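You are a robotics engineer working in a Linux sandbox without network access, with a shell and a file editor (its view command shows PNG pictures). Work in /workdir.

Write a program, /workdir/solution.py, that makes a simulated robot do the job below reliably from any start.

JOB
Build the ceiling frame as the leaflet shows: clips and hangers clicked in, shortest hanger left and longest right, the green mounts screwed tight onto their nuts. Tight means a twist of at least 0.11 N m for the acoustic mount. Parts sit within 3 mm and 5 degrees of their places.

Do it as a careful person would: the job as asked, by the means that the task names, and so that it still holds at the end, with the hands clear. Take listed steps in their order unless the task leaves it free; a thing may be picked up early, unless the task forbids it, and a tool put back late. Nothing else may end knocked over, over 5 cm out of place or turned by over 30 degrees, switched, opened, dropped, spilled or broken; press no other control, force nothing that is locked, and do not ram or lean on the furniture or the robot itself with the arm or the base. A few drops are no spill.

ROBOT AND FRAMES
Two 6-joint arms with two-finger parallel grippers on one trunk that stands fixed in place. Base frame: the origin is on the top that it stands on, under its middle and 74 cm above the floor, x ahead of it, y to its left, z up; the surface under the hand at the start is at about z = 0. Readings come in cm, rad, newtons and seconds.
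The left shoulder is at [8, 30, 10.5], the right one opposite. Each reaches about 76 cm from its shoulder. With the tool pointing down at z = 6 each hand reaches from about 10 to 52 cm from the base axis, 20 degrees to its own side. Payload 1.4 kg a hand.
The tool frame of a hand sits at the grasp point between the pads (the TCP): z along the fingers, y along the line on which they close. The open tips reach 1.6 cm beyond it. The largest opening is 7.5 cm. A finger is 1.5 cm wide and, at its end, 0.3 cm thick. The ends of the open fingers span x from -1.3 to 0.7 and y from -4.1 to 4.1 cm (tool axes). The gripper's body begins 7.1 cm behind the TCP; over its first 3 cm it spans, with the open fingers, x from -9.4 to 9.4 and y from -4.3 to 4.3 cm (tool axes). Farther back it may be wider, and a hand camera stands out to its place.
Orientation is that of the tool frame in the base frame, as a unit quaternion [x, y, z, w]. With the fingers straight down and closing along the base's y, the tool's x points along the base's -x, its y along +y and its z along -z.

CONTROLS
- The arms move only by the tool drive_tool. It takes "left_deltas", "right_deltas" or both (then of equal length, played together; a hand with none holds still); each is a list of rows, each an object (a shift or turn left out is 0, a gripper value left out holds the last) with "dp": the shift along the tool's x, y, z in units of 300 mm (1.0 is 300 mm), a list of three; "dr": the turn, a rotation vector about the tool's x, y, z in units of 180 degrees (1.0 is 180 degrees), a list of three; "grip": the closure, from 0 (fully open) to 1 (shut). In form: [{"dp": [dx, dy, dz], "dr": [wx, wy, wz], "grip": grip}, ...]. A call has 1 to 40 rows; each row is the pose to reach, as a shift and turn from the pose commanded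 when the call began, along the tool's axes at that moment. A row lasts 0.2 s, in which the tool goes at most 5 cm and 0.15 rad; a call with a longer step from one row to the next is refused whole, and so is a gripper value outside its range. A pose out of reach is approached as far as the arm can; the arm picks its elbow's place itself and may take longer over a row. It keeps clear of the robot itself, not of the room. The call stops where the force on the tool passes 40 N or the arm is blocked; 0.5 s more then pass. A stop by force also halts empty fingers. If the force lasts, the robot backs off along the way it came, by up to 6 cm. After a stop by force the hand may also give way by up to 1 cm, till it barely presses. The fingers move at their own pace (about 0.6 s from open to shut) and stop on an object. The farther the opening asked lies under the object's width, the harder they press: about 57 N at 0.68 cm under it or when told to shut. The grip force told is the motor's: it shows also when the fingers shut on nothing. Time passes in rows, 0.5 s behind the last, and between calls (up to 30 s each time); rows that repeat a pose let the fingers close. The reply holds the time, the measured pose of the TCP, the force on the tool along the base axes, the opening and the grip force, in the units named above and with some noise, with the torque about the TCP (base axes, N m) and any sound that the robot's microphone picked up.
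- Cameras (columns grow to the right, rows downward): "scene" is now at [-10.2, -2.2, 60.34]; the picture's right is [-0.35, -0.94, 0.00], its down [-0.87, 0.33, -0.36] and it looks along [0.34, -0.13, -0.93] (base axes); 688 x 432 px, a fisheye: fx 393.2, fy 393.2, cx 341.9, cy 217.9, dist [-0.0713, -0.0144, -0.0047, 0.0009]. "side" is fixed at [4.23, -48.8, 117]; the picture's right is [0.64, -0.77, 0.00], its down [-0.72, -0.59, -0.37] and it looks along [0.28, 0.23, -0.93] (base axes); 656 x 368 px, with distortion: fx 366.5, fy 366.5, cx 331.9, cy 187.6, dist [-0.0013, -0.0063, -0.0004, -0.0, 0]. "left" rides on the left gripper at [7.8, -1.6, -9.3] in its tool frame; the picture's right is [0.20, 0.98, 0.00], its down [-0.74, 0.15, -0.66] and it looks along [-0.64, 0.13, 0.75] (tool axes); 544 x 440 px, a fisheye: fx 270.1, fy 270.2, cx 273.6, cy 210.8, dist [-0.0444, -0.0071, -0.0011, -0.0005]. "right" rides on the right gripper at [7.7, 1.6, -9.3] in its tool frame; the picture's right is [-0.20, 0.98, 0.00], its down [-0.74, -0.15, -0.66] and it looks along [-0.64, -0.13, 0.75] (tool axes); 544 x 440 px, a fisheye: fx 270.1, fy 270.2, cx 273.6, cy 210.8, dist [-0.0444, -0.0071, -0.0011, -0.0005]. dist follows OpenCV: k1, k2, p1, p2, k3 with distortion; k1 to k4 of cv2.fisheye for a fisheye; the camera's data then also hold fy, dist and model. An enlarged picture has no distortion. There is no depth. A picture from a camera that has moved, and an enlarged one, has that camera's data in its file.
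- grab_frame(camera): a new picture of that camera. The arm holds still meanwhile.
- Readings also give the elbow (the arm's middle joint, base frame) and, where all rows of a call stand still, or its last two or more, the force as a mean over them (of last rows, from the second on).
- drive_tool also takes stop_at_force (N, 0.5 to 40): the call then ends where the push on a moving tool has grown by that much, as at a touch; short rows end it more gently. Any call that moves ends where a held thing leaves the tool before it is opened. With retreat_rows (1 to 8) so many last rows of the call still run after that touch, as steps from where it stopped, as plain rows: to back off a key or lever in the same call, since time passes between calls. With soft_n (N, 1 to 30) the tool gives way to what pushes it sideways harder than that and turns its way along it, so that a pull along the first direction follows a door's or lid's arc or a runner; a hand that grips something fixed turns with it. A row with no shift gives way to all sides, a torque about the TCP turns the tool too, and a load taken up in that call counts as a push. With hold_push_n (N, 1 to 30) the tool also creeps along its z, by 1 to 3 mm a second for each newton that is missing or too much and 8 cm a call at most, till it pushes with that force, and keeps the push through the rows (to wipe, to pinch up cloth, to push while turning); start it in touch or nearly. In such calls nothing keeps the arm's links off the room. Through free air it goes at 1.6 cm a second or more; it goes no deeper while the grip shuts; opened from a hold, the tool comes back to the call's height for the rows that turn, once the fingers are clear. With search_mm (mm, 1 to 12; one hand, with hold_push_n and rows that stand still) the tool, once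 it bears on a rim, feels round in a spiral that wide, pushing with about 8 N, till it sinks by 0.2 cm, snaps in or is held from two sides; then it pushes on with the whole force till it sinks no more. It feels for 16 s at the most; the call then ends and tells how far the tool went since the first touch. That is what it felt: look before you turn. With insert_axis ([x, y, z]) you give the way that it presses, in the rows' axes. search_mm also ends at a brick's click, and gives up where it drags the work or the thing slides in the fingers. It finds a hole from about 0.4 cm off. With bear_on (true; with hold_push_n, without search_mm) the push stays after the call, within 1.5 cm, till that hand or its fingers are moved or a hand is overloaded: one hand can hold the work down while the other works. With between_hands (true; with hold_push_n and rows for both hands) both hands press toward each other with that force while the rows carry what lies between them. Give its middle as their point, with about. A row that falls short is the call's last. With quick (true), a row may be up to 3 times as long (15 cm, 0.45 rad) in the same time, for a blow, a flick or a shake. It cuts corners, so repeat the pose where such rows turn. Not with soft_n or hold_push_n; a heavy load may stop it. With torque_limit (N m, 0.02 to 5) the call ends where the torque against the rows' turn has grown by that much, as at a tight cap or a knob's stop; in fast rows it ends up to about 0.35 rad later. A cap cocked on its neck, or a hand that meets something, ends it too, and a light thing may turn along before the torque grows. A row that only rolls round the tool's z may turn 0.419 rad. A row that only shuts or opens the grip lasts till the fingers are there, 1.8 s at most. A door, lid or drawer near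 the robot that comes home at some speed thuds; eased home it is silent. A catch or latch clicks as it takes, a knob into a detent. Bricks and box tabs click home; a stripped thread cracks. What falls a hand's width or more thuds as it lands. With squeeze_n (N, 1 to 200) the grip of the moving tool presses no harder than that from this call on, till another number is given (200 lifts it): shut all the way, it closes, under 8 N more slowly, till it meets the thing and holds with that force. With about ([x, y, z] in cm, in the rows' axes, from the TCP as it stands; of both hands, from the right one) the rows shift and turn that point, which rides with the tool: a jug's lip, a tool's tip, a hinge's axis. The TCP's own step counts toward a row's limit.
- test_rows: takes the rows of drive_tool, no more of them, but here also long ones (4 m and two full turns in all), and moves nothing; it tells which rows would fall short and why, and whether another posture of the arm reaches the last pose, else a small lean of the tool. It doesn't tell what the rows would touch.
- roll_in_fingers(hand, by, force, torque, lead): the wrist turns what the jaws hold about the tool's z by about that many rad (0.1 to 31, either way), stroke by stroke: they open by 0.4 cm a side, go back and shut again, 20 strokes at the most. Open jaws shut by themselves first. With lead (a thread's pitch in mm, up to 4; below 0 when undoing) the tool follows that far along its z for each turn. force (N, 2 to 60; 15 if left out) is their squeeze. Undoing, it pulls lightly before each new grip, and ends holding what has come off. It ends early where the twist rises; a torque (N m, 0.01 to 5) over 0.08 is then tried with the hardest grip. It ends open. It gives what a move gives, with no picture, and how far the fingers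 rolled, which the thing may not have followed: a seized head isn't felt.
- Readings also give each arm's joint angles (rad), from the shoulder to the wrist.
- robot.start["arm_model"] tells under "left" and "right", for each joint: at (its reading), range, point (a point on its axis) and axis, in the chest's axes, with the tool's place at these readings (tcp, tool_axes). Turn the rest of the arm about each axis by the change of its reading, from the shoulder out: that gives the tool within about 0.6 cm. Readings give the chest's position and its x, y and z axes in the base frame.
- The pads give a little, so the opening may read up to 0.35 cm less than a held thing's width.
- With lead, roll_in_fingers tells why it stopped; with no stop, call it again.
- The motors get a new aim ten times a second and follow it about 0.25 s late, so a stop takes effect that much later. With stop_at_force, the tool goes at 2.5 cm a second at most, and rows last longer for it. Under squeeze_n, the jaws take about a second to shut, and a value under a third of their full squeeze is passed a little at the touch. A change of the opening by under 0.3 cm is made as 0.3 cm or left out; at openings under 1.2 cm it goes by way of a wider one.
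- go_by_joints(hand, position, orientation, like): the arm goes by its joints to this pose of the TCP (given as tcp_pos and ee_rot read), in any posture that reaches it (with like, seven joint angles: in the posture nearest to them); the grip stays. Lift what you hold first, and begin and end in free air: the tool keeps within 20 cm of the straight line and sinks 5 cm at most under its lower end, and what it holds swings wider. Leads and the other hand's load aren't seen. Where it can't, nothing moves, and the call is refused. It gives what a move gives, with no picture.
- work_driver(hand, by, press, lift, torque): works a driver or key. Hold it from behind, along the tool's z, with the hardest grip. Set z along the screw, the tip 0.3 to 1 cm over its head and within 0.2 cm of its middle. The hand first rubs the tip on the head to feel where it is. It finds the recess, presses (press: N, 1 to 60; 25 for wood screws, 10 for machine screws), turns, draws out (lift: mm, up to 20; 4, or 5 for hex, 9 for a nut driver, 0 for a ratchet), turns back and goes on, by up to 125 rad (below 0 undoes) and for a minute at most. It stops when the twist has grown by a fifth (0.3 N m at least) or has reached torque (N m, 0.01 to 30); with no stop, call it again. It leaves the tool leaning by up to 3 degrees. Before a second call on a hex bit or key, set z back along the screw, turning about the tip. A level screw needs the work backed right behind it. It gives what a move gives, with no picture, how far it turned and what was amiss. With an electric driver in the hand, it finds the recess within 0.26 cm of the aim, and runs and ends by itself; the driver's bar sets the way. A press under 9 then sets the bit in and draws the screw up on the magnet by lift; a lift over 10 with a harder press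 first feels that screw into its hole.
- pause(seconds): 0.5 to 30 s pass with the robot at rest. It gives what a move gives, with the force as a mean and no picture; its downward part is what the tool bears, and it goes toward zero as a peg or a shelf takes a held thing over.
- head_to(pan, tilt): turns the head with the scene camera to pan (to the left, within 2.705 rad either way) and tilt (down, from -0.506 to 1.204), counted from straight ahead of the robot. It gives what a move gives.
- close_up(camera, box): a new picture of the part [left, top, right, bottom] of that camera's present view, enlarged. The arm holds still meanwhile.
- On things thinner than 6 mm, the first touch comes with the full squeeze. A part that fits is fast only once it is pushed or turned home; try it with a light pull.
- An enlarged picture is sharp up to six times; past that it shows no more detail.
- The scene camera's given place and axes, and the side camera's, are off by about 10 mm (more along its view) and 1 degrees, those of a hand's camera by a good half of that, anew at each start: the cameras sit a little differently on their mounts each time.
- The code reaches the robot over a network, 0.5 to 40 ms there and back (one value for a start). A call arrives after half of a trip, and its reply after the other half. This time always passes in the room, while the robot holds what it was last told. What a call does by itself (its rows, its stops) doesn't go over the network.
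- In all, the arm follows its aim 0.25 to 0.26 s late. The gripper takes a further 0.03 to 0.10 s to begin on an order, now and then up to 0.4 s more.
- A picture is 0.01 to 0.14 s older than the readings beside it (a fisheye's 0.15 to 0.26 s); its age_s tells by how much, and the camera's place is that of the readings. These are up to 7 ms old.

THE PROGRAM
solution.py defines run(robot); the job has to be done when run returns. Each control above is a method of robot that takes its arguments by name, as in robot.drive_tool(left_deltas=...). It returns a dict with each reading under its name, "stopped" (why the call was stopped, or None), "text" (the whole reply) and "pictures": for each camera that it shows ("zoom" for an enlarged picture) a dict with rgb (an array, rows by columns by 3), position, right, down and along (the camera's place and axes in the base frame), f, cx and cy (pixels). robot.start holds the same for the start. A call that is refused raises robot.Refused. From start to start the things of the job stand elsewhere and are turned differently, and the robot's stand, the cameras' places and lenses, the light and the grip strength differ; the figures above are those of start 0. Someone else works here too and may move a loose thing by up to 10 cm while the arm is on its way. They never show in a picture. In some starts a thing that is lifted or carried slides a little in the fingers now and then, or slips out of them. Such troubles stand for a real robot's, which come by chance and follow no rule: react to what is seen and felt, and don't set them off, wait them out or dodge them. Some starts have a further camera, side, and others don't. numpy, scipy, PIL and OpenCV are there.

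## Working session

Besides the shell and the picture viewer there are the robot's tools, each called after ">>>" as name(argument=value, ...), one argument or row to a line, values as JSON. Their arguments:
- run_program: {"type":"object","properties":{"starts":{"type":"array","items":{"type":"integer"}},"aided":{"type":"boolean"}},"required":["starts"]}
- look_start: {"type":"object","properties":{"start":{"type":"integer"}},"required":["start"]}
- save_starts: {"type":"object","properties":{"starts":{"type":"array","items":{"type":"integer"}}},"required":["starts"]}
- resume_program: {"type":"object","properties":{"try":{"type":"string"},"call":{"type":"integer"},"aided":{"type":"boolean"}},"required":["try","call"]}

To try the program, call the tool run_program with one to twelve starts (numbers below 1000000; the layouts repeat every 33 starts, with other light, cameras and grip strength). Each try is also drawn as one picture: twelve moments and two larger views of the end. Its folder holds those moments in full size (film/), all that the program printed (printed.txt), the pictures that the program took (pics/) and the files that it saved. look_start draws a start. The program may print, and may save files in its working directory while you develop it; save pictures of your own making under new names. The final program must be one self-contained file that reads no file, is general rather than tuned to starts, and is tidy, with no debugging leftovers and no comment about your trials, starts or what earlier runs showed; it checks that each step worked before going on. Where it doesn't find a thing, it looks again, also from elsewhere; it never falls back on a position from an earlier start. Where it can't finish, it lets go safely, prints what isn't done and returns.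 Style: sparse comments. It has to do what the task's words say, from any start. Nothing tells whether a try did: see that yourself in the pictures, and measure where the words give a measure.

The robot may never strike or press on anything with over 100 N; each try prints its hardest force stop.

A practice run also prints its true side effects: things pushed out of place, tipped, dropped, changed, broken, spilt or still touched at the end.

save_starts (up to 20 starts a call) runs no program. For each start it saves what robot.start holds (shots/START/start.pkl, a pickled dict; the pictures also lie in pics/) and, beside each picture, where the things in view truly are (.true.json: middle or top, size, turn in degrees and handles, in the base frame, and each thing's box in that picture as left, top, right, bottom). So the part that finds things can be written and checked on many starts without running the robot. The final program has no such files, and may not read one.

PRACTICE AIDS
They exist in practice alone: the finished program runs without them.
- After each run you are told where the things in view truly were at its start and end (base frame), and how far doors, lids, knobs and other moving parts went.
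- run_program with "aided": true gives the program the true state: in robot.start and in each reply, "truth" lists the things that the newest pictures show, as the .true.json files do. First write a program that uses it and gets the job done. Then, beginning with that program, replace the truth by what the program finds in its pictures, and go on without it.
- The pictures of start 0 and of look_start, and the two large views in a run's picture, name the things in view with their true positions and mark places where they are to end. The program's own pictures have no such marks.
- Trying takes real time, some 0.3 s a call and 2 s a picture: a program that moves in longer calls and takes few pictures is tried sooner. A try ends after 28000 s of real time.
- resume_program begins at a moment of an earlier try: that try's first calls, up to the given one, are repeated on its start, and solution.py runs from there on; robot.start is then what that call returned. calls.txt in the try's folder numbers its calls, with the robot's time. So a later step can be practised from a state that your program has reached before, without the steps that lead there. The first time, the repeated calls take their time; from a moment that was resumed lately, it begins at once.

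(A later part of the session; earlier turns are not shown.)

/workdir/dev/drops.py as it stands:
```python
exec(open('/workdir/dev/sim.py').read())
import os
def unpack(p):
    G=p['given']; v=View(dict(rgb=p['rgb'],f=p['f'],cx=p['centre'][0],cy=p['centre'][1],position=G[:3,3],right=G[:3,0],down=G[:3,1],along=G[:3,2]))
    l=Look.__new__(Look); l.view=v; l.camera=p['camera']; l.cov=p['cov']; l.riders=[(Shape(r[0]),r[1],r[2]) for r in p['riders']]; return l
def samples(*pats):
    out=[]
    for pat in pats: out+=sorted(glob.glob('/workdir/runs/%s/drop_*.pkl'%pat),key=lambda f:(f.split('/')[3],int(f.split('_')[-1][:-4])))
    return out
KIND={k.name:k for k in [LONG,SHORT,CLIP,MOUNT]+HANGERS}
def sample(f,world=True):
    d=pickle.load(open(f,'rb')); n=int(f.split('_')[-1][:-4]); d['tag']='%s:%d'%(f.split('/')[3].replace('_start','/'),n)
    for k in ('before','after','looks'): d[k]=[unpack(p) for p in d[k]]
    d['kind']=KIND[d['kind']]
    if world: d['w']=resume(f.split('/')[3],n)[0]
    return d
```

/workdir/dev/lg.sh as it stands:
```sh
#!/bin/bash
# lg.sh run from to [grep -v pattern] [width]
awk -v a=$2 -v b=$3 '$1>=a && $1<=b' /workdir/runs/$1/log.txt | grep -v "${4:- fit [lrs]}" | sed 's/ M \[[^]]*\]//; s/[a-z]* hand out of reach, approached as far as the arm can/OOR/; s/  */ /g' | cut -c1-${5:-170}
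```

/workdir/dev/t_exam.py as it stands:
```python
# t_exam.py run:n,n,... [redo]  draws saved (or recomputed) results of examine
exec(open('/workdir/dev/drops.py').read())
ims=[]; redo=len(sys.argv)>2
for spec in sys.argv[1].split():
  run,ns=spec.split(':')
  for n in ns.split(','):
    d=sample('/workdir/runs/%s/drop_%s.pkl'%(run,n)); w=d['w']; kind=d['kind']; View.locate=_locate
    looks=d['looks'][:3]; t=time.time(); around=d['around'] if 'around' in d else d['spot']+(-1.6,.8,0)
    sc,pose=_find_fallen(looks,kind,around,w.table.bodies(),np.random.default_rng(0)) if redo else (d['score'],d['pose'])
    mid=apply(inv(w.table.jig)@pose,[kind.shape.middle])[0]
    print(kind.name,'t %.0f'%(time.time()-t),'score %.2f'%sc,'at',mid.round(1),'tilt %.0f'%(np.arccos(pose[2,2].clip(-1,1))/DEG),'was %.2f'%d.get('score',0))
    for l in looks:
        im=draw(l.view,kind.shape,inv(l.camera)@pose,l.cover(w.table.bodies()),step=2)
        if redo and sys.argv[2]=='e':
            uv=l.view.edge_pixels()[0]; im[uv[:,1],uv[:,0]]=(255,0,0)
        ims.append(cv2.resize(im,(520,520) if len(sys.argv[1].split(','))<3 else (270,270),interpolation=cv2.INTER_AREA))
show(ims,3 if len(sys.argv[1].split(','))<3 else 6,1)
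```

>>> run_program(
  starts=[27,28,30,32,33,35,36,77,45,52,64,56],
  aided=true,
)

```text
start 27: the program ran to its end; ended at 2474 s after 1432 calls; force stops 1, the hardest at 52 N; side effects: none; picture: runs/045_start27/film.png
truly, at the start (base frame, cm): long channel middle [35.7, -39.8, 0.9], turned 2.0 degrees; long channel middle [41.7, -48.1, 0.9], turned 0.0 degrees; short channel middle [26.6, 6.5, 0.9], turned 4.0 degrees; short channel middle [32.9, 15.6, 0.9], turned 0.0 degrees; short channel middle [33.0, 22.5, 0.9], turned -1.0 degrees; saddle clip middle [10.0, -47.4, 1.6], turned -13.0 degrees; saddle clip middle [15.4, -61.8, 1.6], turned -172.0 degrees; saddle clip middle [31.9, -56.7, 1.6], turned -90.0 degrees; saddle clip middle [26.9, -64.9, 1.6], turned 152.0 degrees; saddle clip middle [47.2, -58.9, 1.6], turned -125.0 degrees; saddle clip middle [37.5, -69.0, 1.6], turned -120.0 degrees; short hanger middle [37.7, 34.0, 1.3], turned 42.0 degrees; medium hanger middle [51.3, 31.5, 1.3], turned -81.0 degrees; long hanger middle [25.7, 31.4, 1.0], turned -19.0 degrees; acoustic mount middle [48.0, 4.6, 1.5], turned -168.0 degrees; acoustic mount middle [58.7, 11.5, 1.5], turned 119.0 degrees
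truly, at the end (base frame, cm): long channel middle [43.7, -16.8, 3.2], turned 91.0 degrees; long channel middle [29.6, -17.1, 3.1], turned 92.0 degrees; short channel middle [35.4, -27.5, 5.0], turned 1.0 degrees; short channel middle [36.7, -6.5, 4.9], turned 1.0 degrees; short channel middle [40.3, -16.9, 5.0], turned -179.0 degrees; saddle clip middle [30.0, -27.6, 4.6], turned 92.0 degrees; saddle clip middle [29.6, -17.1, 4.5], turned -87.0 degrees; saddle clip middle [29.1, -6.6, 4.4], turned -88.0 degrees; saddle clip middle [43.8, -27.3, 4.6], turned -89.0 degrees; saddle clip middle [43.7, -16.8, 4.6], turned -89.0 degrees; saddle clip middle [43.5, -6.3, 4.5], turned -89.0 degrees; short hanger middle [36.6, -6.5, 8.0], turned 0.0 degrees; medium hanger middle [40.2, -16.9, 9.1], turned -179.0 degrees; long hanger middle [39.3, -29.9, 6.2], turned 66.0 degrees; acoustic mount middle [17.5, -6.2, 1.7], turned -56.0 degrees; acoustic mount middle [58.7, 11.5, 1.5], turned 119.0 degrees
142: Setback: the long channel does not go in
144: INJECTED long channel [ 7. -1.  7.]
147: Setback: the long channel is gone
353: Setback: the short channel is gone
572: INJECTED clip [7. 0. 9.]
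575: Setback: the clip is gone
776: Setback: the medium hanger is gone
823: INJECTED medium hanger [-14.  17.  14.]
826: Setback: the medium hanger is gone
995: INJECTED mount [ 0. -3. 19.]
998: Setback: the mount is gone
1096: INJECTED mount [ 2. -7. 21.]
1099: Setback: the mount is gone
1117: Setback: the right hand has met something
1126: Setback: the right hand has met something
1134: Setback: the right hand has met something
1140: Setback: the right hand has met something
1147: Setback: the right hand has met something
1152: Setback: the right hand has met something
1159: Setback: the right hand has met something
1170: Setback: the right hand has met something
1179: Setback: the mount is gone
1222: Setback: the right hand has met something
1228: Setback: the mount is gone
1394: Setback: the right hand has met something
1400: Setback: the right hand has met something
1406: Setback: the right hand has met something
1414: Setback: the right hand has met something
1425: Setback: the right hand has met something
1431: Setback: the right hand has met something
1432: Not done: mount, mount, mount
real 4212 s, cpu 720 s

start 28: the program ran to its end; ended at 3078 s after 1717 calls; force stops 0; side effects: none; picture: runs/045_start28/film.png
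truly, at the start (base frame, cm): long channel middle [24.6, -9.8, 0.9], turned 5.0 degrees; long channel middle [28.9, -18.3, 0.9], turned 2.0 degrees; short channel middle [32.5, 35.6, 0.9], turned 0.0 degrees; short channel middle [22.3, 42.9, 0.9], turned -177.0 degrees; short channel middle [33.8, 50.9, 0.9], turned 2.0 degrees; saddle clip middle [26.8, -28.5, 1.6], turned -59.0 degrees; saddle clip middle [26.2, -38.5, 1.6], turned 17.0 degrees; saddle clip middle [35.0, -29.6, 1.6], turned 58.0 degrees; saddle clip middle [47.0, -35.7, 1.6], turned 104.0 degrees; saddle clip middle [52.5, -16.1, 1.6], turned 14.0 degrees; saddle clip middle [38.6, -38.4, 1.6], turned -25.0 degrees; short hanger middle [35.0, 63.1, 1.3], turned -126.0 degrees; medium hanger middle [46.9, 61.9, 1.3], turned -111.0 degrees; long hanger middle [15.3, 61.2, 1.0], turned 93.0 degrees; acoustic mount middle [67.1, 40.6, 1.5], turned -177.0 degrees; acoustic mount middle [49.9, 39.0, 1.5], turned -89.0 degrees
truly, at the end (base frame, cm): long channel middle [43.2, 13.0, 2.1], turned 90.0 degrees; long channel middle [28.8, 13.0, 2.1], turned 90.0 degrees; short channel middle [36.0, 13.0, 3.9], turned 0.0 degrees; short channel middle [36.0, 23.5, 3.9], turned 180.0 degrees; short channel middle [36.0, 2.5, 3.9], turned 0.0 degrees; saddle clip middle [28.8, 2.5, 3.5], turned -89.0 degrees; saddle clip middle [28.8, 23.5, 3.5], turned -90.0 degrees; saddle clip middle [28.8, 13.0, 3.5], turned 90.0 degrees; saddle clip middle [43.2, 2.5, 3.5], turned 90.0 degrees; saddle clip middle [43.2, 23.5, 3.5], turned 90.0 degrees; saddle clip middle [43.2, 13.0, 3.5], turned 90.0 degrees; short hanger middle [36.0, 23.5, 7.0], turned 180.0 degrees; medium hanger middle [36.0, 13.0, 8.0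], turned 180.0 degrees; long hanger middle [36.0, 2.5, 9.0], turned 180.0 degrees; acoustic mount middle [36.0, 23.5, 11.0], turned -159.0 degrees; acoustic mount middle [36.0, 13.0, 13.0], turned -84.0 degrees
184: INJECTED long channel [ -6. -14.  11.]
187: Setback: the long channel is gone
222: Setback: the long channel does not go in
429: INJECTED clip [  2. -14.  12.]
432: Setback: the clip is gone
1131: INJECTED mount [ 7. -3. 24.]
1134: Setback: the mount is gone
1717: The ceiling frame is built.
real 4775 s, cpu 747 s

start 30: the program ran to its end; ended at 2569 s after 1515 calls; force stops 0; side effects: none; picture: runs/045_start30/film.png
truly, at the start (base frame, cm): long channel middle [32.3, 0.9, 0.9], turned -7.0 degrees; long channel middle [35.6, -7.6, 0.9], turned 1.0 degrees; short channel middle [30.7, 45.2, 0.9], turned 4.0 degrees; short channel middle [35.6, 53.0, 0.9], turned 4.0 degrees; short channel middle [11.1, 69.9, 0.9], turned -99.0 degrees; saddle clip middle [16.9, -15.6, 1.6], turned 40.0 degrees; saddle clip middle [26.1, -30.0, 1.6], turned -101.0 degrees; saddle clip middle [36.6, -17.4, 1.6], turned 65.0 degrees; saddle clip middle [26.8, -17.4, 1.6], turned -88.0 degrees; saddle clip middle [50.5, -17.8, 1.6], turned -178.0 degrees; saddle clip middle [47.2, -27.3, 1.6], turned -59.0 degrees; short hanger middle [23.8, 63.7, 1.3], turned -5.0 degrees; medium hanger middle [41.7, 70.9, 1.3], turned 94.0 degrees; long hanger middle [24.9, 78.6, 1.0], turned 12.0 degrees; acoustic mount middle [47.9, 44.1, 1.5], turned -113.0 degrees; acoustic mount middle [52.4, 57.4, 1.5], turned 35.0 degrees
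truly, at the end (base frame, cm): long channel middle [28.8, 23.0, 2.1], turned -90.0 degrees; long channel middle [43.2, 23.0, 2.1], turned 90.0 degrees; short channel middle [36.0, 12.5, 3.9], turned 0.0 degrees; short channel middle [36.0, 23.0, 3.9], turned 0.0 degrees; short channel middle [36.0, 33.5, 3.9], turned 180.0 degrees; saddle clip middle [28.8, 12.5, 3.5], turned 90.0 degrees; saddle clip middle [43.2, 23.0, 3.5], turned 90.0 degrees; saddle clip middle [43.1, 33.5, 3.5], turned 89.0 degrees; saddle clip middle [28.8, 23.0, 3.5], turned 89.0 degrees; saddle clip middle [28.8, 33.5, 3.5], turned -90.0 degrees; saddle clip middle [43.2, 12.5, 3.5], turned 90.0 degrees; short hanger middle [36.0, 33.5, 7.0], turned 0.0 degrees; medium hanger middle [36.0, 23.0, 8.0], turned 180.0 degrees; long hanger middle [36.0, 12.5, 9.0], turned -1.0 degrees; acoustic mount middle [36.0, 33.5, 11.0], turned 125.0 degrees; acoustic mount middle [36.0, 23.0, 13.0], turned 174.0 degrees
245: INJECTED short channel [-1. 11.  9.]
248: Setback: the short channel is gone
289: Setback: the short channel does not go in
408: INJECTED clip [-7. -1. 10.]
411: Setback: the clip is gone
431: Setback: the clip is gone
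453: Setback: the right hand has met something
863: Setback: the medium hanger is gone
1068: INJECTED mount [11.  2. 17.]
1071: Setback: the mount is gone
1125: INJECTED mount [13.  3. 18.]
1128: Setback: the mount is gone
1402: Setback: the mount is gone
1515: The ceiling frame is built.
real 3653 s, cpu 447 s

start 32: the program ran to its end; ended at 3393 s after 1684 calls; force stops 0; side effects: none; picture: runs/045_start32/film.png
truly, at the start (base frame, cm): long channel middle [34.2, -30.2, 0.9], turned -1.0 degrees; long channel middle [36.5, -38.5, 0.9], turned 1.0 degrees; short channel middle [21.3, 14.9, 0.9], turned 179.0 degrees; short channel middle [38.2, 24.3, 0.9], turned 4.0 degrees; short channel middle [28.2, 36.3, 0.9], turned 0.0 degrees; saddle clip middle [22.9, -48.3, 1.6], turned -82.0 degrees; saddle clip middle [16.0, -62.2, 1.6], turned 166.0 degrees; saddle clip middle [30.3, -46.8, 1.6], turned -91.0 degrees; saddle clip middle [25.0, -58.2, 1.6], turned -47.0 degrees; saddle clip middle [47.9, -48.9, 1.6], turned -124.0 degrees; saddle clip middle [56.2, -60.8, 1.6], turned -171.0 degrees; short hanger middle [35.6, 44.6, 1.3], turned 179.0 degrees; medium hanger middle [47.5, 41.0, 1.3], turned 81.0 degrees; long hanger middle [19.6, 46.2, 1.0], turned 53.0 degrees; acoustic mount middle [57.5, 18.6, 1.5], turned -48.0 degrees; acoustic mount middle [56.3, 27.2, 1.5], turned -121.0 degrees
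truly, at the end (base frame, cm): 
152: Setback: the long channel does not go in
199: Setback: the long channel does not go in
222: INJECTED long channel [ -3. -10.   9.]
225: Setback: the long channel is gone
374: INJECTED clip [ -5. -16.  10.]
377: Setback: the clip is gone
1684: Not done: clip, short hanger, medium hanger, long hanger, mount, mount, mount
real 5455 s, cpu 1378 s

start 33: the program ran to its end; ended at 2249 s after 1369 calls; force stops 0; side effects: none; picture: runs/045_start33/film.png
truly, at the start (base frame, cm): long channel middle [33.3, -37.6, 0.9], turned 177.0 degrees; long channel middle [24.8, -46.5, 0.9], turned -3.0 degrees; short channel middle [30.0, 5.6, 0.9], turned -5.0 degrees; short channel middle [33.1, 14.6, 0.9], turned -3.0 degrees; short channel middle [25.9, 25.4, 0.9], turned -2.0 degrees; saddle clip middle [15.7, -60.3, 1.6], turned -174.0 degrees; saddle clip middle [24.7, -71.5, 1.6], turned -103.0 degrees; saddle clip middle [30.1, -55.8, 1.6], turned -113.0 degrees; saddle clip middle [32.9, -70.3, 1.6], turned 54.0 degrees; saddle clip middle [51.2, -61.1, 1.6], turned 5.0 degrees; saddle clip middle [55.6, -70.0, 1.6], turned -142.0 degrees; short hanger middle [33.0, 35.4, 1.3], turned 150.0 degrees; medium hanger middle [51.3, 27.1, 1.3], turned 9.0 degrees; long hanger middle [20.1, 35.8, 1.0], turned 151.0 degrees; acoustic mount middle [55.7, 8.6, 1.5], turned -62.0 degrees; acoustic mount middle [48.6, 10.0, 1.5], turned -17.0 degrees
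truly, at the end (base frame, cm): long channel middle [43.2, -17.0, 2.1], turned -90.0 degrees; long channel middle [28.8, -17.0, 2.1], turned 90.0 degrees; short channel middle [36.0, -27.5, 3.9], turned 0.0 degrees; short channel middle [36.0, -6.5, 3.9], turned 0.0 degrees; short channel middle [36.0, -17.0, 3.9], turned 180.0 degrees; saddle clip middle [28.8, -27.5, 3.5], turned -89.0 degrees; saddle clip middle [28.8, -6.5, 3.5], turned -90.0 degrees; saddle clip middle [28.8, -17.0, 3.5], turned -90.0 degrees; saddle clip middle [43.2, -27.5, 3.5], turned 91.0 degrees; saddle clip middle [43.2, -17.0, 3.5], turned 91.0 degrees; saddle clip middle [43.2, -6.5, 3.5], turned -90.0 degrees; short hanger middle [36.0, -6.5, 7.0], turned -1.0 degrees; medium hanger middle [36.0, -17.0, 8.0], turned 0.0 degrees; long hanger middle [36.0, -27.5, 9.0], turned 0.0 degrees; acoustic mount middle [36.0, -6.5, 11.0], turned -61.0 degrees; acoustic mount middle [36.0, -17.0, 13.0], turned 11.0 degrees
186: Setback: the right hand has met something
200: INJECTED long channel [ -2. -20.   8.]
203: Setback: the long channel is gone
240: Setback: the long channel does not go in
259: Setback: the long channel does not go in
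663: INJECTED short hanger [-13.  15.  14.]
666: Setback: the short hanger is gone
695: Setback: the left hand has met something
702: Setback: the fingers do not get to the short hanger
817: Setback: the medium hanger is gone
1007: Setback: the mount does not go in
1369: The ceiling frame is built.
real 3270 s, cpu 325 s

start 35: the program ran to its end; ended at 3203 s after 1765 calls; force stops 0; side effects: none; picture: runs/045_start35/film.png
truly, at the start (base frame, cm): long channel middle [28.2, -24.1, 0.9], turned 9.0 degrees; long channel middle [29.7, -34.3, 0.9], turned -2.0 degrees; short channel middle [14.1, -6.1, 0.9], turned 82.0 degrees; short channel middle [22.3, 21.0, 0.9], turned 12.0 degrees; short channel middle [36.6, 36.2, 0.9], turned -4.0 degrees; saddle clip middle [16.6, -49.6, 1.6], turned -125.0 degrees; saddle clip middle [22.9, -58.5, 1.6], turned -149.0 degrees; saddle clip middle [34.9, -50.6, 1.6], turned 21.0 degrees; saddle clip middle [25.0, -50.0, 1.6], turned -116.0 degrees; saddle clip middle [51.0, -37.6, 1.6], turned -80.0 degrees; saddle clip middle [53.4, -47.1, 1.6], turned 157.0 degrees; short hanger middle [38.0, 47.2, 1.3], turned -28.0 degrees; medium hanger middle [27.9, 50.5, 1.3], turned -110.0 degrees; long hanger middle [18.1, 45.4, 1.0], turned -52.0 degrees; acoustic mount middle [44.0, 20.5, 1.5], turned 54.0 degrees; acoustic mount middle [46.3, 28.3, 1.5], turned -105.0 degrees
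truly, at the end (base frame, cm): long channel middle [28.8, -2.0, 2.1], turned 90.0 degrees; long channel middle [43.2, -2.0, 2.1], turned 90.0 degrees; short channel middle [36.0, -12.5, 3.9], turned 0.0 degrees; short channel middle [36.0, -2.0, 3.9], turned 0.0 degrees; short channel middle [36.0, 8.5, 3.9], turned 0.0 degrees; saddle clip middle [43.2, -12.5, 3.5], turned -89.0 degrees; saddle clip middle [28.8, -2.0, 3.5], turned -90.0 degrees; saddle clip middle [28.8, 8.5, 3.5], turned 90.0 degrees; saddle clip middle [28.8, -12.5, 3.5], turned -90.0 degrees; saddle clip middle [43.2, -2.0, 3.5], turned -89.0 degrees; saddle clip middle [43.2, 8.5, 3.5], turned -91.0 degrees; short hanger middle [36.0, 8.5, 7.0], turned 180.0 degrees; medium hanger middle [36.0, -2.0, 8.0], turned 0.0 degrees; long hanger middle [36.0, -12.5, 9.0], turned 0.0 degrees; acoustic mount middle [36.0, 8.5, 11.0], turned 172.0 degrees; acoustic mount middle [36.0, -2.0, 13.0], turned -108.0 degrees
137: INJECTED long channel [-6. -2.  8.]
140: Setback: the long channel is gone
180: Setback: the long channel does not go in
192: Setback: the long channel does not go in
360: INJECTED clip [ -7. -14.  11.]
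363: Setback: the clip is gone
396: Setback: the clip does not go in
777: INJECTED medium hanger [-4.  3. 16.]
780: Setback: the medium hanger is gone
917: INJECTED mount [ 9. 11. 16.]
920: Setback: the mount is gone
1609: INJECTED mount [14. 15.  8.]
1612: Setback: the mount is gone
1765: The ceiling frame is built.
real 4668 s, cpu 775 s

start 36: the program ran to its end; ended at 3040 s after 1793 calls; force stops 0; side effects: none; picture: runs/045_start36/film.png
truly, at the start (base frame, cm): long channel middle [32.7, -33.3, 0.9], turned 0.0 degrees; long channel middle [37.6, -42.4, 0.9], turned -6.0 degrees; short channel middle [34.5, 11.0, 0.9], turned 0.0 degrees; short channel middle [35.4, 19.8, 0.9], turned 0.0 degrees; short channel middle [41.1, 29.4, 0.9], turned -4.0 degrees; saddle clip middle [11.4, -44.7, 1.6], turned -70.0 degrees; saddle clip middle [10.2, -56.9, 1.6], turned -9.0 degrees; saddle clip middle [32.4, -53.2, 1.6], turned -117.0 degrees; saddle clip middle [16.2, -68.0, 1.6], turned -65.0 degrees; saddle clip middle [49.4, -51.2, 1.6], turned -105.0 degrees; saddle clip middle [44.7, -59.3, 1.6], turned -58.0 degrees; short hanger middle [32.7, 38.8, 1.3], turned -8.0 degrees; medium hanger middle [50.1, 38.4, 1.3], turned -7.0 degrees; long hanger middle [19.6, 35.3, 1.0], turned 24.0 degrees; acoustic mount middle [51.1, 15.1, 1.5], turned 4.0 degrees; acoustic mount middle [51.0, 22.1, 1.5], turned -98.0 degrees
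truly, at the end (base frame, cm): long channel middle [43.2, -12.0, 2.1], turned 90.0 degrees; long channel middle [28.8, -12.0, 2.1], turned 90.0 degrees; short channel middle [36.0, -22.5, 3.9], turned 0.0 degrees; short channel middle [36.0, -1.5, 3.9], turned 0.0 degrees; short channel middle [36.0, -12.0, 3.9], turned 0.0 degrees; saddle clip middle [43.2, -1.5, 3.5], turned -90.0 degrees; saddle clip middle [28.8, -22.5, 3.5], turned 90.0 degrees; saddle clip middle [28.8, -1.5, 3.5], turned 91.0 degrees; saddle clip middle [28.8, -12.0, 3.5], turned -89.0 degrees; saddle clip middle [43.2, -12.0, 3.5], turned -90.0 degrees; saddle clip middle [43.2, -22.5, 3.5], turned -90.0 degrees; short hanger middle [36.0, -1.5, 7.0], turned 0.0 degrees; medium hanger middle [36.0, -12.0, 8.0], turned 0.0 degrees; long hanger middle [36.0, -22.5, 9.0], turned 0.0 degrees; acoustic mount middle [36.0, -1.5, 11.0], turned 15.0 degrees; acoustic mount middle [36.0, -12.0, 13.0], turned -178.0 degrees
240: INJECTED long channel [ -1. -15.  10.]
243: Setback: the long channel is gone
507: INJECTED clip [-6. -3. 10.]
510: Setback: the clip is gone
731: Setback: the clip does not go in
984: Setback: the short hanger is gone
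1160: INJECTED medium hanger [-0. -0. 16.]
1163: Setback: the medium hanger is gone
1317: INJECTED mount [ -0. -10.  19.]
1320: Setback: the mount is gone
1350: INJECTED mount [ -3. -12.  20.]
1353: Setback: the mount is gone
1793: The ceiling frame is built.
real 4368 s, cpu 612 s

start 77: the program ran to its end; ended at 2870 s after 1594 calls; force stops 0; side effects: none; picture: runs/045_start77/film.png
truly, at the start (base frame, cm): long channel middle [27.4, -24.9, 0.9], turned -6.0 degrees; long channel middle [35.5, -35.9, 0.9], turned 2.0 degrees; short channel middle [34.3, 21.2, 0.9], turned 9.0 degrees; short channel middle [29.7, 29.8, 0.9], turned 2.0 degrees; short channel middle [28.6, 37.1, 0.9], turned 0.0 degrees; saddle clip middle [14.4, -45.7, 1.6], turned -60.0 degrees; saddle clip middle [4.9, -48.1, 1.6], turned 102.0 degrees; saddle clip middle [32.1, -45.5, 1.6], turned -31.0 degrees; saddle clip middle [29.0, -54.7, 1.6], turned -84.0 degrees; saddle clip middle [42.0, -44.6, 1.6], turned 87.0 degrees; saddle clip middle [37.3, -55.7, 1.6], turned -22.0 degrees; short hanger middle [30.4, 48.4, 1.3], turned 153.0 degrees; medium hanger middle [41.0, 46.5, 1.3], turned -171.0 degrees; long hanger middle [14.4, 47.1, 1.0], turned 21.0 degrees; acoustic mount middle [49.7, 23.9, 1.5], turned 87.0 degrees; acoustic mount middle [59.4, 29.3, 1.5], turned -120.0 degrees
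truly, at the end (base frame, cm): long channel middle [23.8, -2.0, 2.1], turned 90.0 degrees; long channel middle [38.2, -2.0, 2.1], turned 90.0 degrees; short channel middle [31.0, -12.5, 3.9], turned 0.0 degrees; short channel middle [31.0, -2.0, 3.9], turned 0.0 degrees; short channel middle [31.0, 8.5, 3.9], turned 0.0 degrees; saddle clip middle [38.2, 8.5, 3.5], turned -90.0 degrees; saddle clip middle [23.8, 8.5, 3.5], turned 90.0 degrees; saddle clip middle [23.8, -2.0, 3.5], turned -90.0 degrees; saddle clip middle [38.2, -12.5, 3.5], turned -90.0 degrees; saddle clip middle [23.9, -12.5, 3.5], turned 90.0 degrees; saddle clip middle [38.2, -2.0, 3.5], turned 90.0 degrees; short hanger middle [31.0, 8.5, 7.0], turned -1.0 degrees; medium hanger middle [31.0, -2.0, 8.0], turned 0.0 degrees; long hanger middle [31.0, -12.5, 9.0], turned 180.0 degrees; acoustic mount middle [31.0, 8.5, 11.0], turned 101.0 degrees; acoustic mount middle [31.0, -2.0, 13.0], turned -51.0 degrees
297: INJECTED short channel [ 4.  6. 11.]
300: Setback: the short channel is gone
389: INJECTED clip [ -6. -11.  10.]
392: Setback: the clip is gone
684: INJECTED short hanger [ 3. 18. 15.]
687: Setback: the short hanger is gone
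708: Setback: the short hanger is gone
815: Setback: the medium hanger is gone
1110: INJECTED mount [13.  6. 20.]
1113: Setback: the mount is gone
1264: INJECTED mount [ 3. -8. 21.]
1267: Setback: the mount is gone
1496: Setback: the mount is gone
1594: The ceiling frame is built.
real 4427 s, cpu 619 s

start 45: the program ran to its end; ended at 2835 s after 1591 calls; force stops 0; side effects: none; picture: runs/045_start45/film.png
truly, at the start (base frame, cm): long channel middle [35.6, 0.2, 0.9], turned 0.0 degrees; long channel middle [48.7, -7.9, 0.9], turned -6.0 degrees; short channel middle [31.2, 45.7, 0.9], turned 0.0 degrees; short channel middle [14.0, 55.0, 0.9], turned 3.0 degrees; short channel middle [33.0, 62.5, 0.9], turned -1.0 degrees; saddle clip middle [24.4, -9.9, 1.6], turned 7.0 degrees; saddle clip middle [23.7, -33.7, 1.6], turned -117.0 degrees; saddle clip middle [25.7, -19.2, 1.6], turned -98.0 degrees; saddle clip middle [36.4, -18.1, 1.6], turned -92.0 degrees; saddle clip middle [35.0, -29.0, 1.6], turned -59.0 degrees; saddle clip middle [52.8, -25.3, 1.6], turned -104.0 degrees; short hanger middle [31.7, 72.0, 1.3], turned 84.0 degrees; medium hanger middle [40.2, 71.7, 1.3], turned -159.0 degrees; long hanger middle [19.6, 73.8, 1.0], turned -161.0 degrees; acoustic mount middle [51.8, 53.7, 1.5], turned -57.0 degrees; acoustic mount middle [56.5, 61.9, 1.5], turned 20.0 degrees
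truly, at the end (base frame, cm): long channel middle [28.9, 23.0, 2.1], turned -90.0 degrees; long channel middle [43.2, 23.0, 2.1], turned -90.0 degrees; short channel middle [36.0, 12.5, 3.9], turned 0.0 degrees; short channel middle [36.0, 33.5, 3.9], turned 0.0 degrees; short channel middle [36.0, 23.0, 3.9], turned 0.0 degrees; saddle clip middle [28.9, 33.5, 3.5], turned 90.0 degrees; saddle clip middle [28.9, 12.5, 3.5], turned 90.0 degrees; saddle clip middle [28.9, 23.0, 3.5], turned -90.0 degrees; saddle clip middle [43.2, 23.0, 3.5], turned 90.0 degrees; saddle clip middle [43.2, 33.5, 3.5], turned 90.0 degrees; saddle clip middle [43.2, 12.5, 3.5], turned 90.0 degrees; short hanger middle [36.0, 33.5, 7.0], turned 0.0 degrees; medium hanger middle [36.0, 23.0, 8.0], turned -1.0 degrees; long hanger middle [36.0, 12.5, 9.0], turned -180.0 degrees; acoustic mount middle [36.0, 33.5, 11.0], turned -69.0 degrees; acoustic mount middle [36.0, 23.0, 13.0], turned -74.0 degrees
263: Setback: the short channel is gone
344: INJECTED short channel [ 3. 17. 11.]
347: Setback: the short channel is gone
403: INJECTED clip [-5. -7. 11.]
406: Setback: the clip is gone
692: Setback: the clip is gone
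750: INJECTED short hanger [ 10. -13.  11.]
753: Setback: the short hanger is gone
886: Setback: the medium hanger is gone
1013: Setback: the long hanger does not go in
1180: INJECTED mount [ 0.  9. 16.]
1183: Setback: the mount is gone
1225: Setback: the left hand has met something
1284: INJECTED mount [ 6.  4. 19.]
1287: Setback: the mount is gone
1591: The ceiling frame is built.
real 4432 s, cpu 634 s

start 52: the program ran to its end; ended at 4345 s after 2288 calls; force stops 0; side effects: none; picture: runs/045_start52/film.png
truly, at the start (base frame, cm): long channel middle [32.6, -49.2, 0.9], turned -3.0 degrees; long channel middle [38.0, -58.2, 0.9], turned -2.0 degrees; short channel middle [21.2, -4.8, 0.9], turned 166.0 degrees; short channel middle [33.0, 4.5, 0.9], turned 0.0 degrees; short channel middle [18.0, 11.6, 0.9], turned 4.0 degrees; saddle clip middle [3.9, -56.1, 1.6], turned -84.0 degrees; saddle clip middle [13.0, -77.2, 1.6], turned 152.0 degrees; saddle clip middle [27.0, -68.9, 1.6], turned -122.0 degrees; saddle clip middle [32.8, -79.0, 1.6], turned -22.0 degrees; saddle clip middle [52.6, -65.7, 1.6], turned -101.0 degrees; saddle clip middle [43.5, -78.4, 1.6], turned -8.0 degrees; short hanger middle [33.6, 17.8, 1.3], turned -90.0 degrees; medium hanger middle [53.4, 17.7, 1.3], turned 123.0 degrees; long hanger middle [19.1, 27.0, 1.0], turned 70.0 degrees; acoustic mount middle [45.1, -6.4, 1.5], turned -138.0 degrees; acoustic mount middle [59.1, 8.5, 1.5], turned 55.0 degrees
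truly, at the end (base frame, cm): long channel middle [28.8, -27.0, 2.1], turned -90.0 degrees; long channel middle [43.2, -27.0, 2.1], turned -90.0 degrees; short channel middle [36.1, -27.0, 3.9], turned 180.0 degrees; short channel middle [36.1, -37.5, 3.9], turned 0.0 degrees; short channel middle [36.0, -16.5, 3.9], turned 0.0 degrees; saddle clip middle [28.8, -27.0, 3.5], turned 90.0 degrees; saddle clip middle [43.2, -27.0, 3.5], turned -89.0 degrees; saddle clip middle [28.8, -37.5, 3.5], turned -89.0 degrees; saddle clip middle [28.8, -16.5, 3.5], turned 90.0 degrees; saddle clip middle [43.2, -16.5, 3.5], turned -90.0 degrees; saddle clip middle [43.2, -37.5, 3.5], turned -89.0 degrees; short hanger middle [36.0, -16.5, 7.0], turned -1.0 degrees; medium hanger middle [36.1, -27.0, 8.0], turned 0.0 degrees; long hanger middle [36.1, -37.5, 9.0], turned 180.0 degrees; acoustic mount middle [36.0, -16.5, 11.0], turned -110.0 degrees; acoustic mount middle [24.9, -55.2, 1.7], turned -25.0 degrees
147: INJECTED long channel [ -2. -12.   9.]
150: Setback: the long channel is gone
362: INJECTED clip [  5. -16.  13.]
365: Setback: the clip is gone
551: Setback: the clip is gone
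907: INJECTED long hanger [-3. 10. 23.]
910: Setback: the long hanger is gone
1158: INJECTED mount [ 2. -8. 20.]
1161: Setback: the mount is gone
1177: Setback: the right hand has met something
1183: Setback: the right hand has met something
1195: INJECTED mount [-10. -12.  14.]
1198: Setback: the mount is gone
2288: Not done: mount
real 6208 s, cpu 1420 s

start 64: the program ran to its end; ended at 2154 s after 1303 calls; force stops 0; side effects: none; picture: runs/045_start64/film.png
truly, at the start (base frame, cm): long channel middle [23.6, 0.1, 0.9], turned -176.0 degrees; long channel middle [38.2, -9.0, 0.9], turned 0.0 degrees; short channel middle [29.3, 45.8, 0.9], turned 0.0 degrees; short channel middle [26.6, 53.4, 0.9], turned -179.0 degrees; short channel middle [27.6, 70.2, 0.9], turned 89.0 degrees; saddle clip middle [14.5, -15.2, 1.6], turned -76.0 degrees; saddle clip middle [19.5, -23.7, 1.6], turned -105.0 degrees; saddle clip middle [41.2, -21.2, 1.6], turned -114.0 degrees; saddle clip middle [29.4, -28.1, 1.6], turned 27.0 degrees; saddle clip middle [58.5, -18.6, 1.6], turned 132.0 degrees; saddle clip middle [54.3, -27.4, 1.6], turned 16.0 degrees; short hanger middle [35.3, 76.5, 1.3], turned 59.0 degrees; medium hanger middle [42.7, 69.7, 1.3], turned -70.0 degrees; long hanger middle [14.3, 73.9, 1.0], turned -122.0 degrees; acoustic mount middle [49.9, 54.4, 1.5], turned 142.0 degrees; acoustic mount middle [46.8, 46.4, 1.5], turned -167.0 degrees
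truly, at the end (base frame, cm): long channel middle [28.9, 23.0, 2.1], turned 90.0 degrees; long channel middle [43.2, 23.0, 2.1], turned -90.0 degrees; short channel middle [36.0, 33.5, 3.9], turned 0.0 degrees; short channel middle [36.0, 23.0, 3.9], turned 180.0 degrees; short channel middle [36.0, 12.5, 3.9], turned 0.0 degrees; saddle clip middle [28.9, 23.0, 3.5], turned -90.0 degrees; saddle clip middle [28.8, 33.5, 3.5], turned -91.0 degrees; saddle clip middle [43.2, 23.0, 3.5], turned 89.0 degrees; saddle clip middle [28.9, 12.5, 3.5], turned 90.0 degrees; saddle clip middle [43.2, 33.5, 3.5], turned -90.0 degrees; saddle clip middle [43.2, 12.5, 3.5], turned 90.0 degrees; short hanger middle [36.0, 33.5, 7.0], turned -1.0 degrees; medium hanger middle [36.0, 23.0, 8.0], turned 179.0 degrees; long hanger middle [36.0, 12.5, 9.0], turned 180.0 degrees; acoustic mount middle [36.0, 33.5, 11.0], turned 79.0 degrees; acoustic mount middle [36.0, 23.0, 13.0], turned -160.0 degrees
362: Setback: the clip does not go in
480: INJECTED clip [ 6. -1. 12.]
483: Setback: the clip is gone
681: INJECTED short hanger [ 13. -18.  17.]
684: Setback: the short hanger is gone
1073: Setback: the mount is gone
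1303: The ceiling frame is built.
real 3179 s, cpu 329 s

start 56: the program ran to its end; ended at 3443 s after 1677 calls; force stops 0; side effects: none; picture: runs/045_start56/film.png
truly, at the start (base frame, cm): long channel middle [31.9, -40.0, 0.9], turned 2.0 degrees; long channel middle [44.7, -49.3, 0.9], turned -175.0 degrees; short channel middle [29.8, 7.4, 0.9], turned -2.0 degrees; short channel middle [35.0, 15.2, 0.9], turned 4.0 degrees; short channel middle [33.0, 22.5, 0.9], turned -1.0 degrees; saddle clip middle [12.1, -57.5, 1.6], turned -60.0 degrees; saddle clip middle [18.2, -68.2, 1.6], turned 141.0 degrees; saddle clip middle [20.2, -53.4, 1.6], turned -97.0 degrees; saddle clip middle [44.4, -69.0, 1.6], turned -16.0 degrees; saddle clip middle [39.4, -59.7, 1.6], turned -93.0 degrees; saddle clip middle [28.4, -65.5, 1.6], turned -2.0 degrees; short hanger middle [35.1, 36.8, 1.3], turned 45.0 degrees; medium hanger middle [55.0, 24.1, 1.3], turned 102.0 degrees; long hanger middle [20.0, 31.6, 1.0], turned -162.0 degrees; acoustic mount middle [45.9, 6.5, 1.5], turned -99.0 degrees; acoustic mount middle [59.9, 13.0, 1.5], turned 87.0 degrees
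truly, at the end (base frame, cm): long channel middle [28.8, -17.1, 2.1], turned 90.0 degrees; long channel middle [43.1, -17.0, 2.1], turned -90.0 degrees; short channel middle [36.0, -27.5, 3.9], turned 0.0 degrees; short channel middle [36.0, -6.5, 3.9], turned 0.0 degrees; short channel middle [36.0, -17.0, 3.9], turned -180.0 degrees; saddle clip middle [28.8, -27.6, 3.5], turned 89.0 degrees; saddle clip middle [28.8, -6.6, 3.5], turned -90.0 degrees; saddle clip middle [38.0, -22.1, 3.8], turned -7.0 degrees; saddle clip middle [43.1, -17.0, 3.5], turned 90.0 degrees; saddle clip middle [28.8, -17.1, 3.5], turned -90.0 degrees; saddle clip middle [43.1, -27.5, 3.5], turned 89.0 degrees; short hanger middle [35.1, 36.8, 1.3], turned 45.0 degrees; medium hanger middle [55.0, 24.1, 1.3], turned 102.0 degrees; long hanger middle [20.0, 31.6, 1.0], turned -162.0 degrees; acoustic mount middle [45.9, 6.5, 1.5], turned -99.0 degrees; acoustic mount middle [59.9, 13.0, 1.5], turned 87.0 degrees
138: Setback: the long channel does not go in
152: Setback: the long channel does not go in
154: INJECTED long channel [ 4. -2. 10.]
157: Setback: the long channel is gone
405: INJECTED clip [-3. -6. 11.]
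408: Setback: the clip is gone
1677: Not done: clip, short hanger, medium hanger, long hanger, mount, mount, mount
real 5501 s, cpu 1444 s
```

```bash
cd /workdir; for s in 27 32 52 56; do echo == $s; grep -h 'INJECTED\|EXAM\|CHANGES' runs/045_start$s/log.txt | awk -v s=$s '(s==27 && $1>1090)||(s==32&&$1>370)||(s==52&&$1>1190)||(s==56&&$1>400)' | head -7 | cut -c1-190; done
```

```text
== 27
1096 1629.9 PRINT INJECTED mount [ 2. -7. 21.]
1103 1639.2 CHANGES [([33.0, -22.0, 4.0], 0.105), ([58.0, 50.0, 2.0], 0.062), ([29.0, -30.0, 4.0], 0.006), ([46.0, -29.0, 4.0], 0.003), ([31.0, -8.0, 4.0], 0.003)]
1110 1649.4 EXAM mount around [-3. -5.  4.] score 0.38 at [-2.9 -5.2  3. ] tilt 81 []
1184 1820.8 CHANGES [([35.0, -22.0, 4.0], 0.14), ([41.0, -18.0, 4.0], 0.065), ([35.0, -31.0, 4.0], 0.065), ([37.0, -10.0, 4.0], 0.065), ([31.0, -16.0, 4.0], 0.047)]
1191 1826.7 EXAM mount around [-1. -5.  4.] score 0.33 at [-1.1 -5.3  3.1] tilt 81 []
1199 1850.3 EXAM mount around [-1. -5.  3.] score 0.32 at [-1.1 -5.4  3.1] tilt 81 []
1207 1869.7 EXAM mount around [ 5. -0.  4.] score 0.13 at [4.7 3.5 5. ] tilt 72 []
== 32
 374  552.4 PRINT INJECTED clip [ -5. -16.  10.]
 381  561.1 CHANGES [([40.0, -32.0, 2.0], 0.058), ([25.0, -94.0, 2.0], 0.007)]
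 388  574.0 EXAM clip around [  5. -25.   2.] score -0.01 at [  5.4 -24.9   1. ] tilt 179 []
 396  591.2 EXAM clip around [ -5. -16.   9.] score 0.04 at [ -7.5 -11.5   4.6] tilt 75 []
 412  622.8 EXAM clip around [ -3. -12.   4.] score 0.04 at [ -8.5 -15.    3.1] tilt 163 []
 420  644.8 EXAM clip around [ -6. -12.   4.] score 0.02 at [ -9.  -10.4   4.7] tilt 24 []
 486  716.8 EXAM clip around [  0. -12.   4.] score 0.04 at [  3.7 -11.7   7.1] tilt 108 []
== 52
1195 1944.4 PRINT INJECTED mount [-10. -12.  14.]
1202 1955.8 CHANGES []
1209 1960.9 EXAM mount around [-10. -12.  13.] score 0.16 at [ -7.1 -10.6   4.4] tilt 59 []
1219 1982.6 EXAM mount around [-6. -9.  4.] score 0.13 at [ -7.1 -11.3   3.5] tilt 96 []
1227 2003.2 EXAM mount around [-9. -9.  4.] score 0.15 at [ -7.2 -10.9   4.6] tilt 118 []
1269 2052.5 EXAM mount around [-6. -9.  4.] score 0.14 at [ -7.1 -11.7   3.6] tilt 95 []
1277 2072.8 EXAM mount around [ -6. -12.   4.] score 0.09 at [ -6.7 -11.6   3.2] tilt 74 []
== 56
 405  589.0 PRINT INJECTED clip [-3. -6. 11.]
 412  597.5 CHANGES [([36.0, -21.0, 4.0], 0.037), ([49.0, -72.0, 2.0], 0.005)]
 419  610.3 EXAM clip around [ 1. -4.  4.] score 0.04 at [4.1 0.1 3.4] tilt 19 [([-6.0, -10.0, 4.0], 0), ([3.0, -5.0, 4.0], 121)]
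 427  628.5 EXAM clip around [-3. -6. 10.] score 0.11 at [ -7.3 -10.3   7. ] tilt 94 [([-6.0, -10.0, 4.0], 0), ([3.0, -5.0, 4.0], 121)]
 435  651.5 EXAM clip around [ 14. -55.   2.] score 0.01 at [ 17.7 -57.4   4.2] tilt 56 [([9.0, -52.0, 2.0], 0)]
 443  672.9 EXAM clip around [-3. -6.  4.] score 0.12 at [ -7.4 -10.7   3.6] tilt 9 [([-6.0, -10.0, 4.0], 0), ([3.0, -5.0, 4.0], 121)]
 451  693.6 EXAM clip around [-3. -6.  4.] score 0.16 at [ -7.4 -10.7   3.5] tilt 16 [([-6.0, -10.0, 4.0], 0), ([3.0, -5.0, 4.0], 121)]
```

View /workdir/runs/045_start27/film.png

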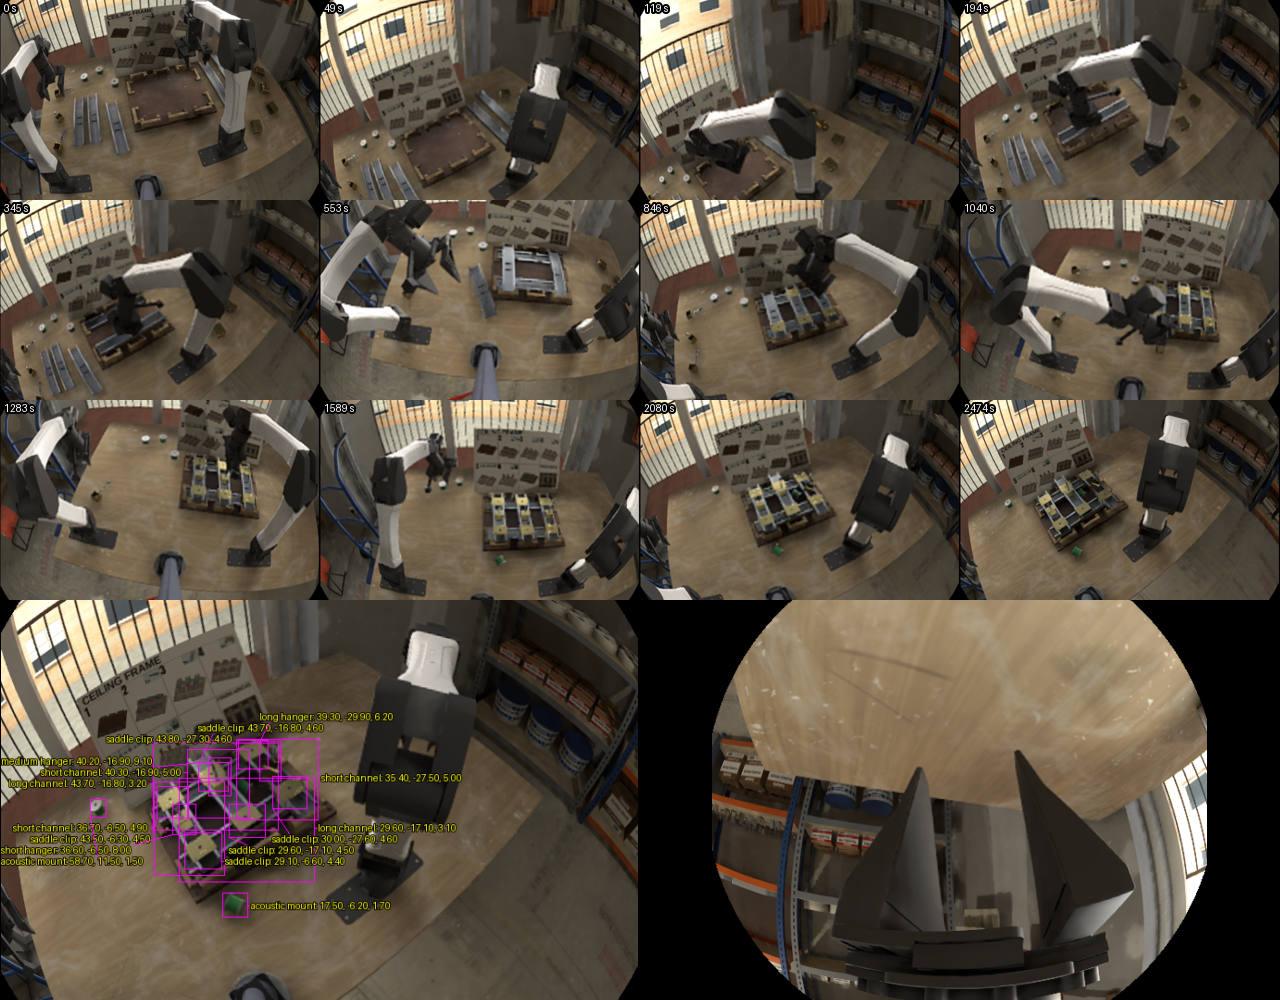

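```bash
cd /workdir; sed -i 's/kind.shape,inv/kind.detailed,inv/' dev/t_exam.py; python3 dev/t_exam.py '045_start27:1110 045_start32:388,396 045_start52:1209 045_start56:419,443'; dev/lg.sh 045_start27 1110 1136 ' fit [lrs]' 140 | head -40
```

```text
1110: mount t 0 score 0.38 at [-2.9 -5.2  3. ] tilt 81 was 0.38
388: clip t 0 score -0.01 at [  5.4 -24.9   1. ] tilt 179 was -0.01
396: clip t 0 score 0.04 at [ -7.5 -11.5   4.6] tilt 75 was 0.04
1209: mount t 0 score 0.16 at [ -7.1 -10.6   4.4] tilt 59 was 0.16
419: clip t 0 score 0.04 at [4.1 0.1 3.4] tilt 19 was 0.04
443: clip t 0 score 0.12 at [ -7.4 -10.7   3.6] tilt 9 was 0.12
1110 1649.4 EXAM mount around [-3. -5. 4.] score 0.38 at [-2.9 -5.2 3. ] tilt 81 []
1110 1649.4 KNOWN mmo(59,11) mmo(18,-7) mmo(34,-23) missing []
1111 1660.2 HOP mount right [ 33.6 -22.7 3. ] lean 35 to [ 32.5 -22.7 4.3] lean 35 w 2.9 rough spot cost 3.0
1111 1660.2 > pick right mount 
1112 1667.4 . drive r 7 [ 29.87 -21.66 7.29] F [3.2 1. 1.9] w 4.0 0.0 
1114 1669.4 . drive r 5 [ 31.67 -22.1 5.3 ] F [ 0.5 -0.4 -0.1] w 4.0 0.1 
1116 1671.3 . drive r 4 [ 32.36 -22.28 4.4 ] F [-13.7 2.7 7.9] w 3.98 0.0 
1117 1672.8 . drive r 5 [ 32.68 -22.01 4.68] F [-9.2 1.4 0.8] w 4.02 0.3 
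1117 1672.8 ! trouble in pick the right hand has met something
1117 1672.8 PRINT Setback: the right hand has met something
1118 1673.9 HOP mount right [ 34.3 -23. 2.8] lean 29 to [ 34.9 -22.2 3.9] lean 29 w 3.8 rough spot cost 4.4
1118 1673.9 > pick right mount 
1119 1680.8 . drive r 6 [ 33.22 -21.68 10.31] F [-0.2 -0.7 -0.5] w 4.0 0.0 
1120 1685.7 . drive r 18 [ 35.3 -23.12 7.68] F [-1.6 0.5 0.3] w 5.41 0.1 
1122 1687.8 . drive r 5 [ 34.32 -22.29 5.7 ] F [ 0.8 -0.3 1. ] w 5.41 0.0 
1124 1690.0 . drive r 5 [ 33.99 -21.63 4.76] F [ 2.2 -2.5 5.5] w 5.41 0.0 
1125 1691.2 . drive r 3 [ 33.87 -21.77 4.62] F [ 0.9 -3.4 9.1] w 5.41 0.1 
1126 1693.0 . drive r 6 [ 33.7 -21.58 4.83] F [ 2.8 -3.2 1.2] w 5.41 0.0 
1126 1693.0 ! trouble in pick the right hand has met something
1126 1693.0 PRINT Setback: the right hand has met something
1127 1694.0 HOP mount right [ 33.6 -22.7 2.9] lean 47 to [ 33. -22.8 4.3] lean 47 w 2.9 rough spot cost 3.5
1127 1694.0 > pick right mount 
1128 1701.0 . drive r 6 [ 33.3 -21.67 8.64] F [ 0.9 0.3 -0.2] w 5.41 0.0 OOR: row 5 (row 5: joint 4 at its end (1 is at the shoulder); short
1129 1705.3 . drive r 19 [ 29.77 -21.44 6.73] F [-0.1 -0.5 0.8] w 4.0 0.1 
1131 1707.1 . drive r 4 [ 31.01 -21.79 5.45] F [0. 0.1 1.3] w 4.0 0.1 
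1133 1709.2 . drive r 5 [ 32.94 -22.13 4.19] F [-5.4 -0.4 7.3] w 3.95 0.0 
1134 1710.7 . drive r 5 [ 35.27 -21.52 6.82] F [ 0. 0.9 -0.2] w 4.0 0.0 
1134 1710.7 ! trouble in pick the right hand has met something
1134 1710.7 PRINT Setback: the right hand has met something
1135 1711.7 HOP mount right [ 34. -22.9 2.9] lean 5 to [ 33.6 -22.9 4.3] lean 5 w 2.9 rough spot cost 3.1
1135 1711.7 > pick right mount 
1136 1718.6 . drive r 6 [ 32.98 -21.3 10.41] F [-0.6 0.1 -0.8] w 4.0 0.1 
```

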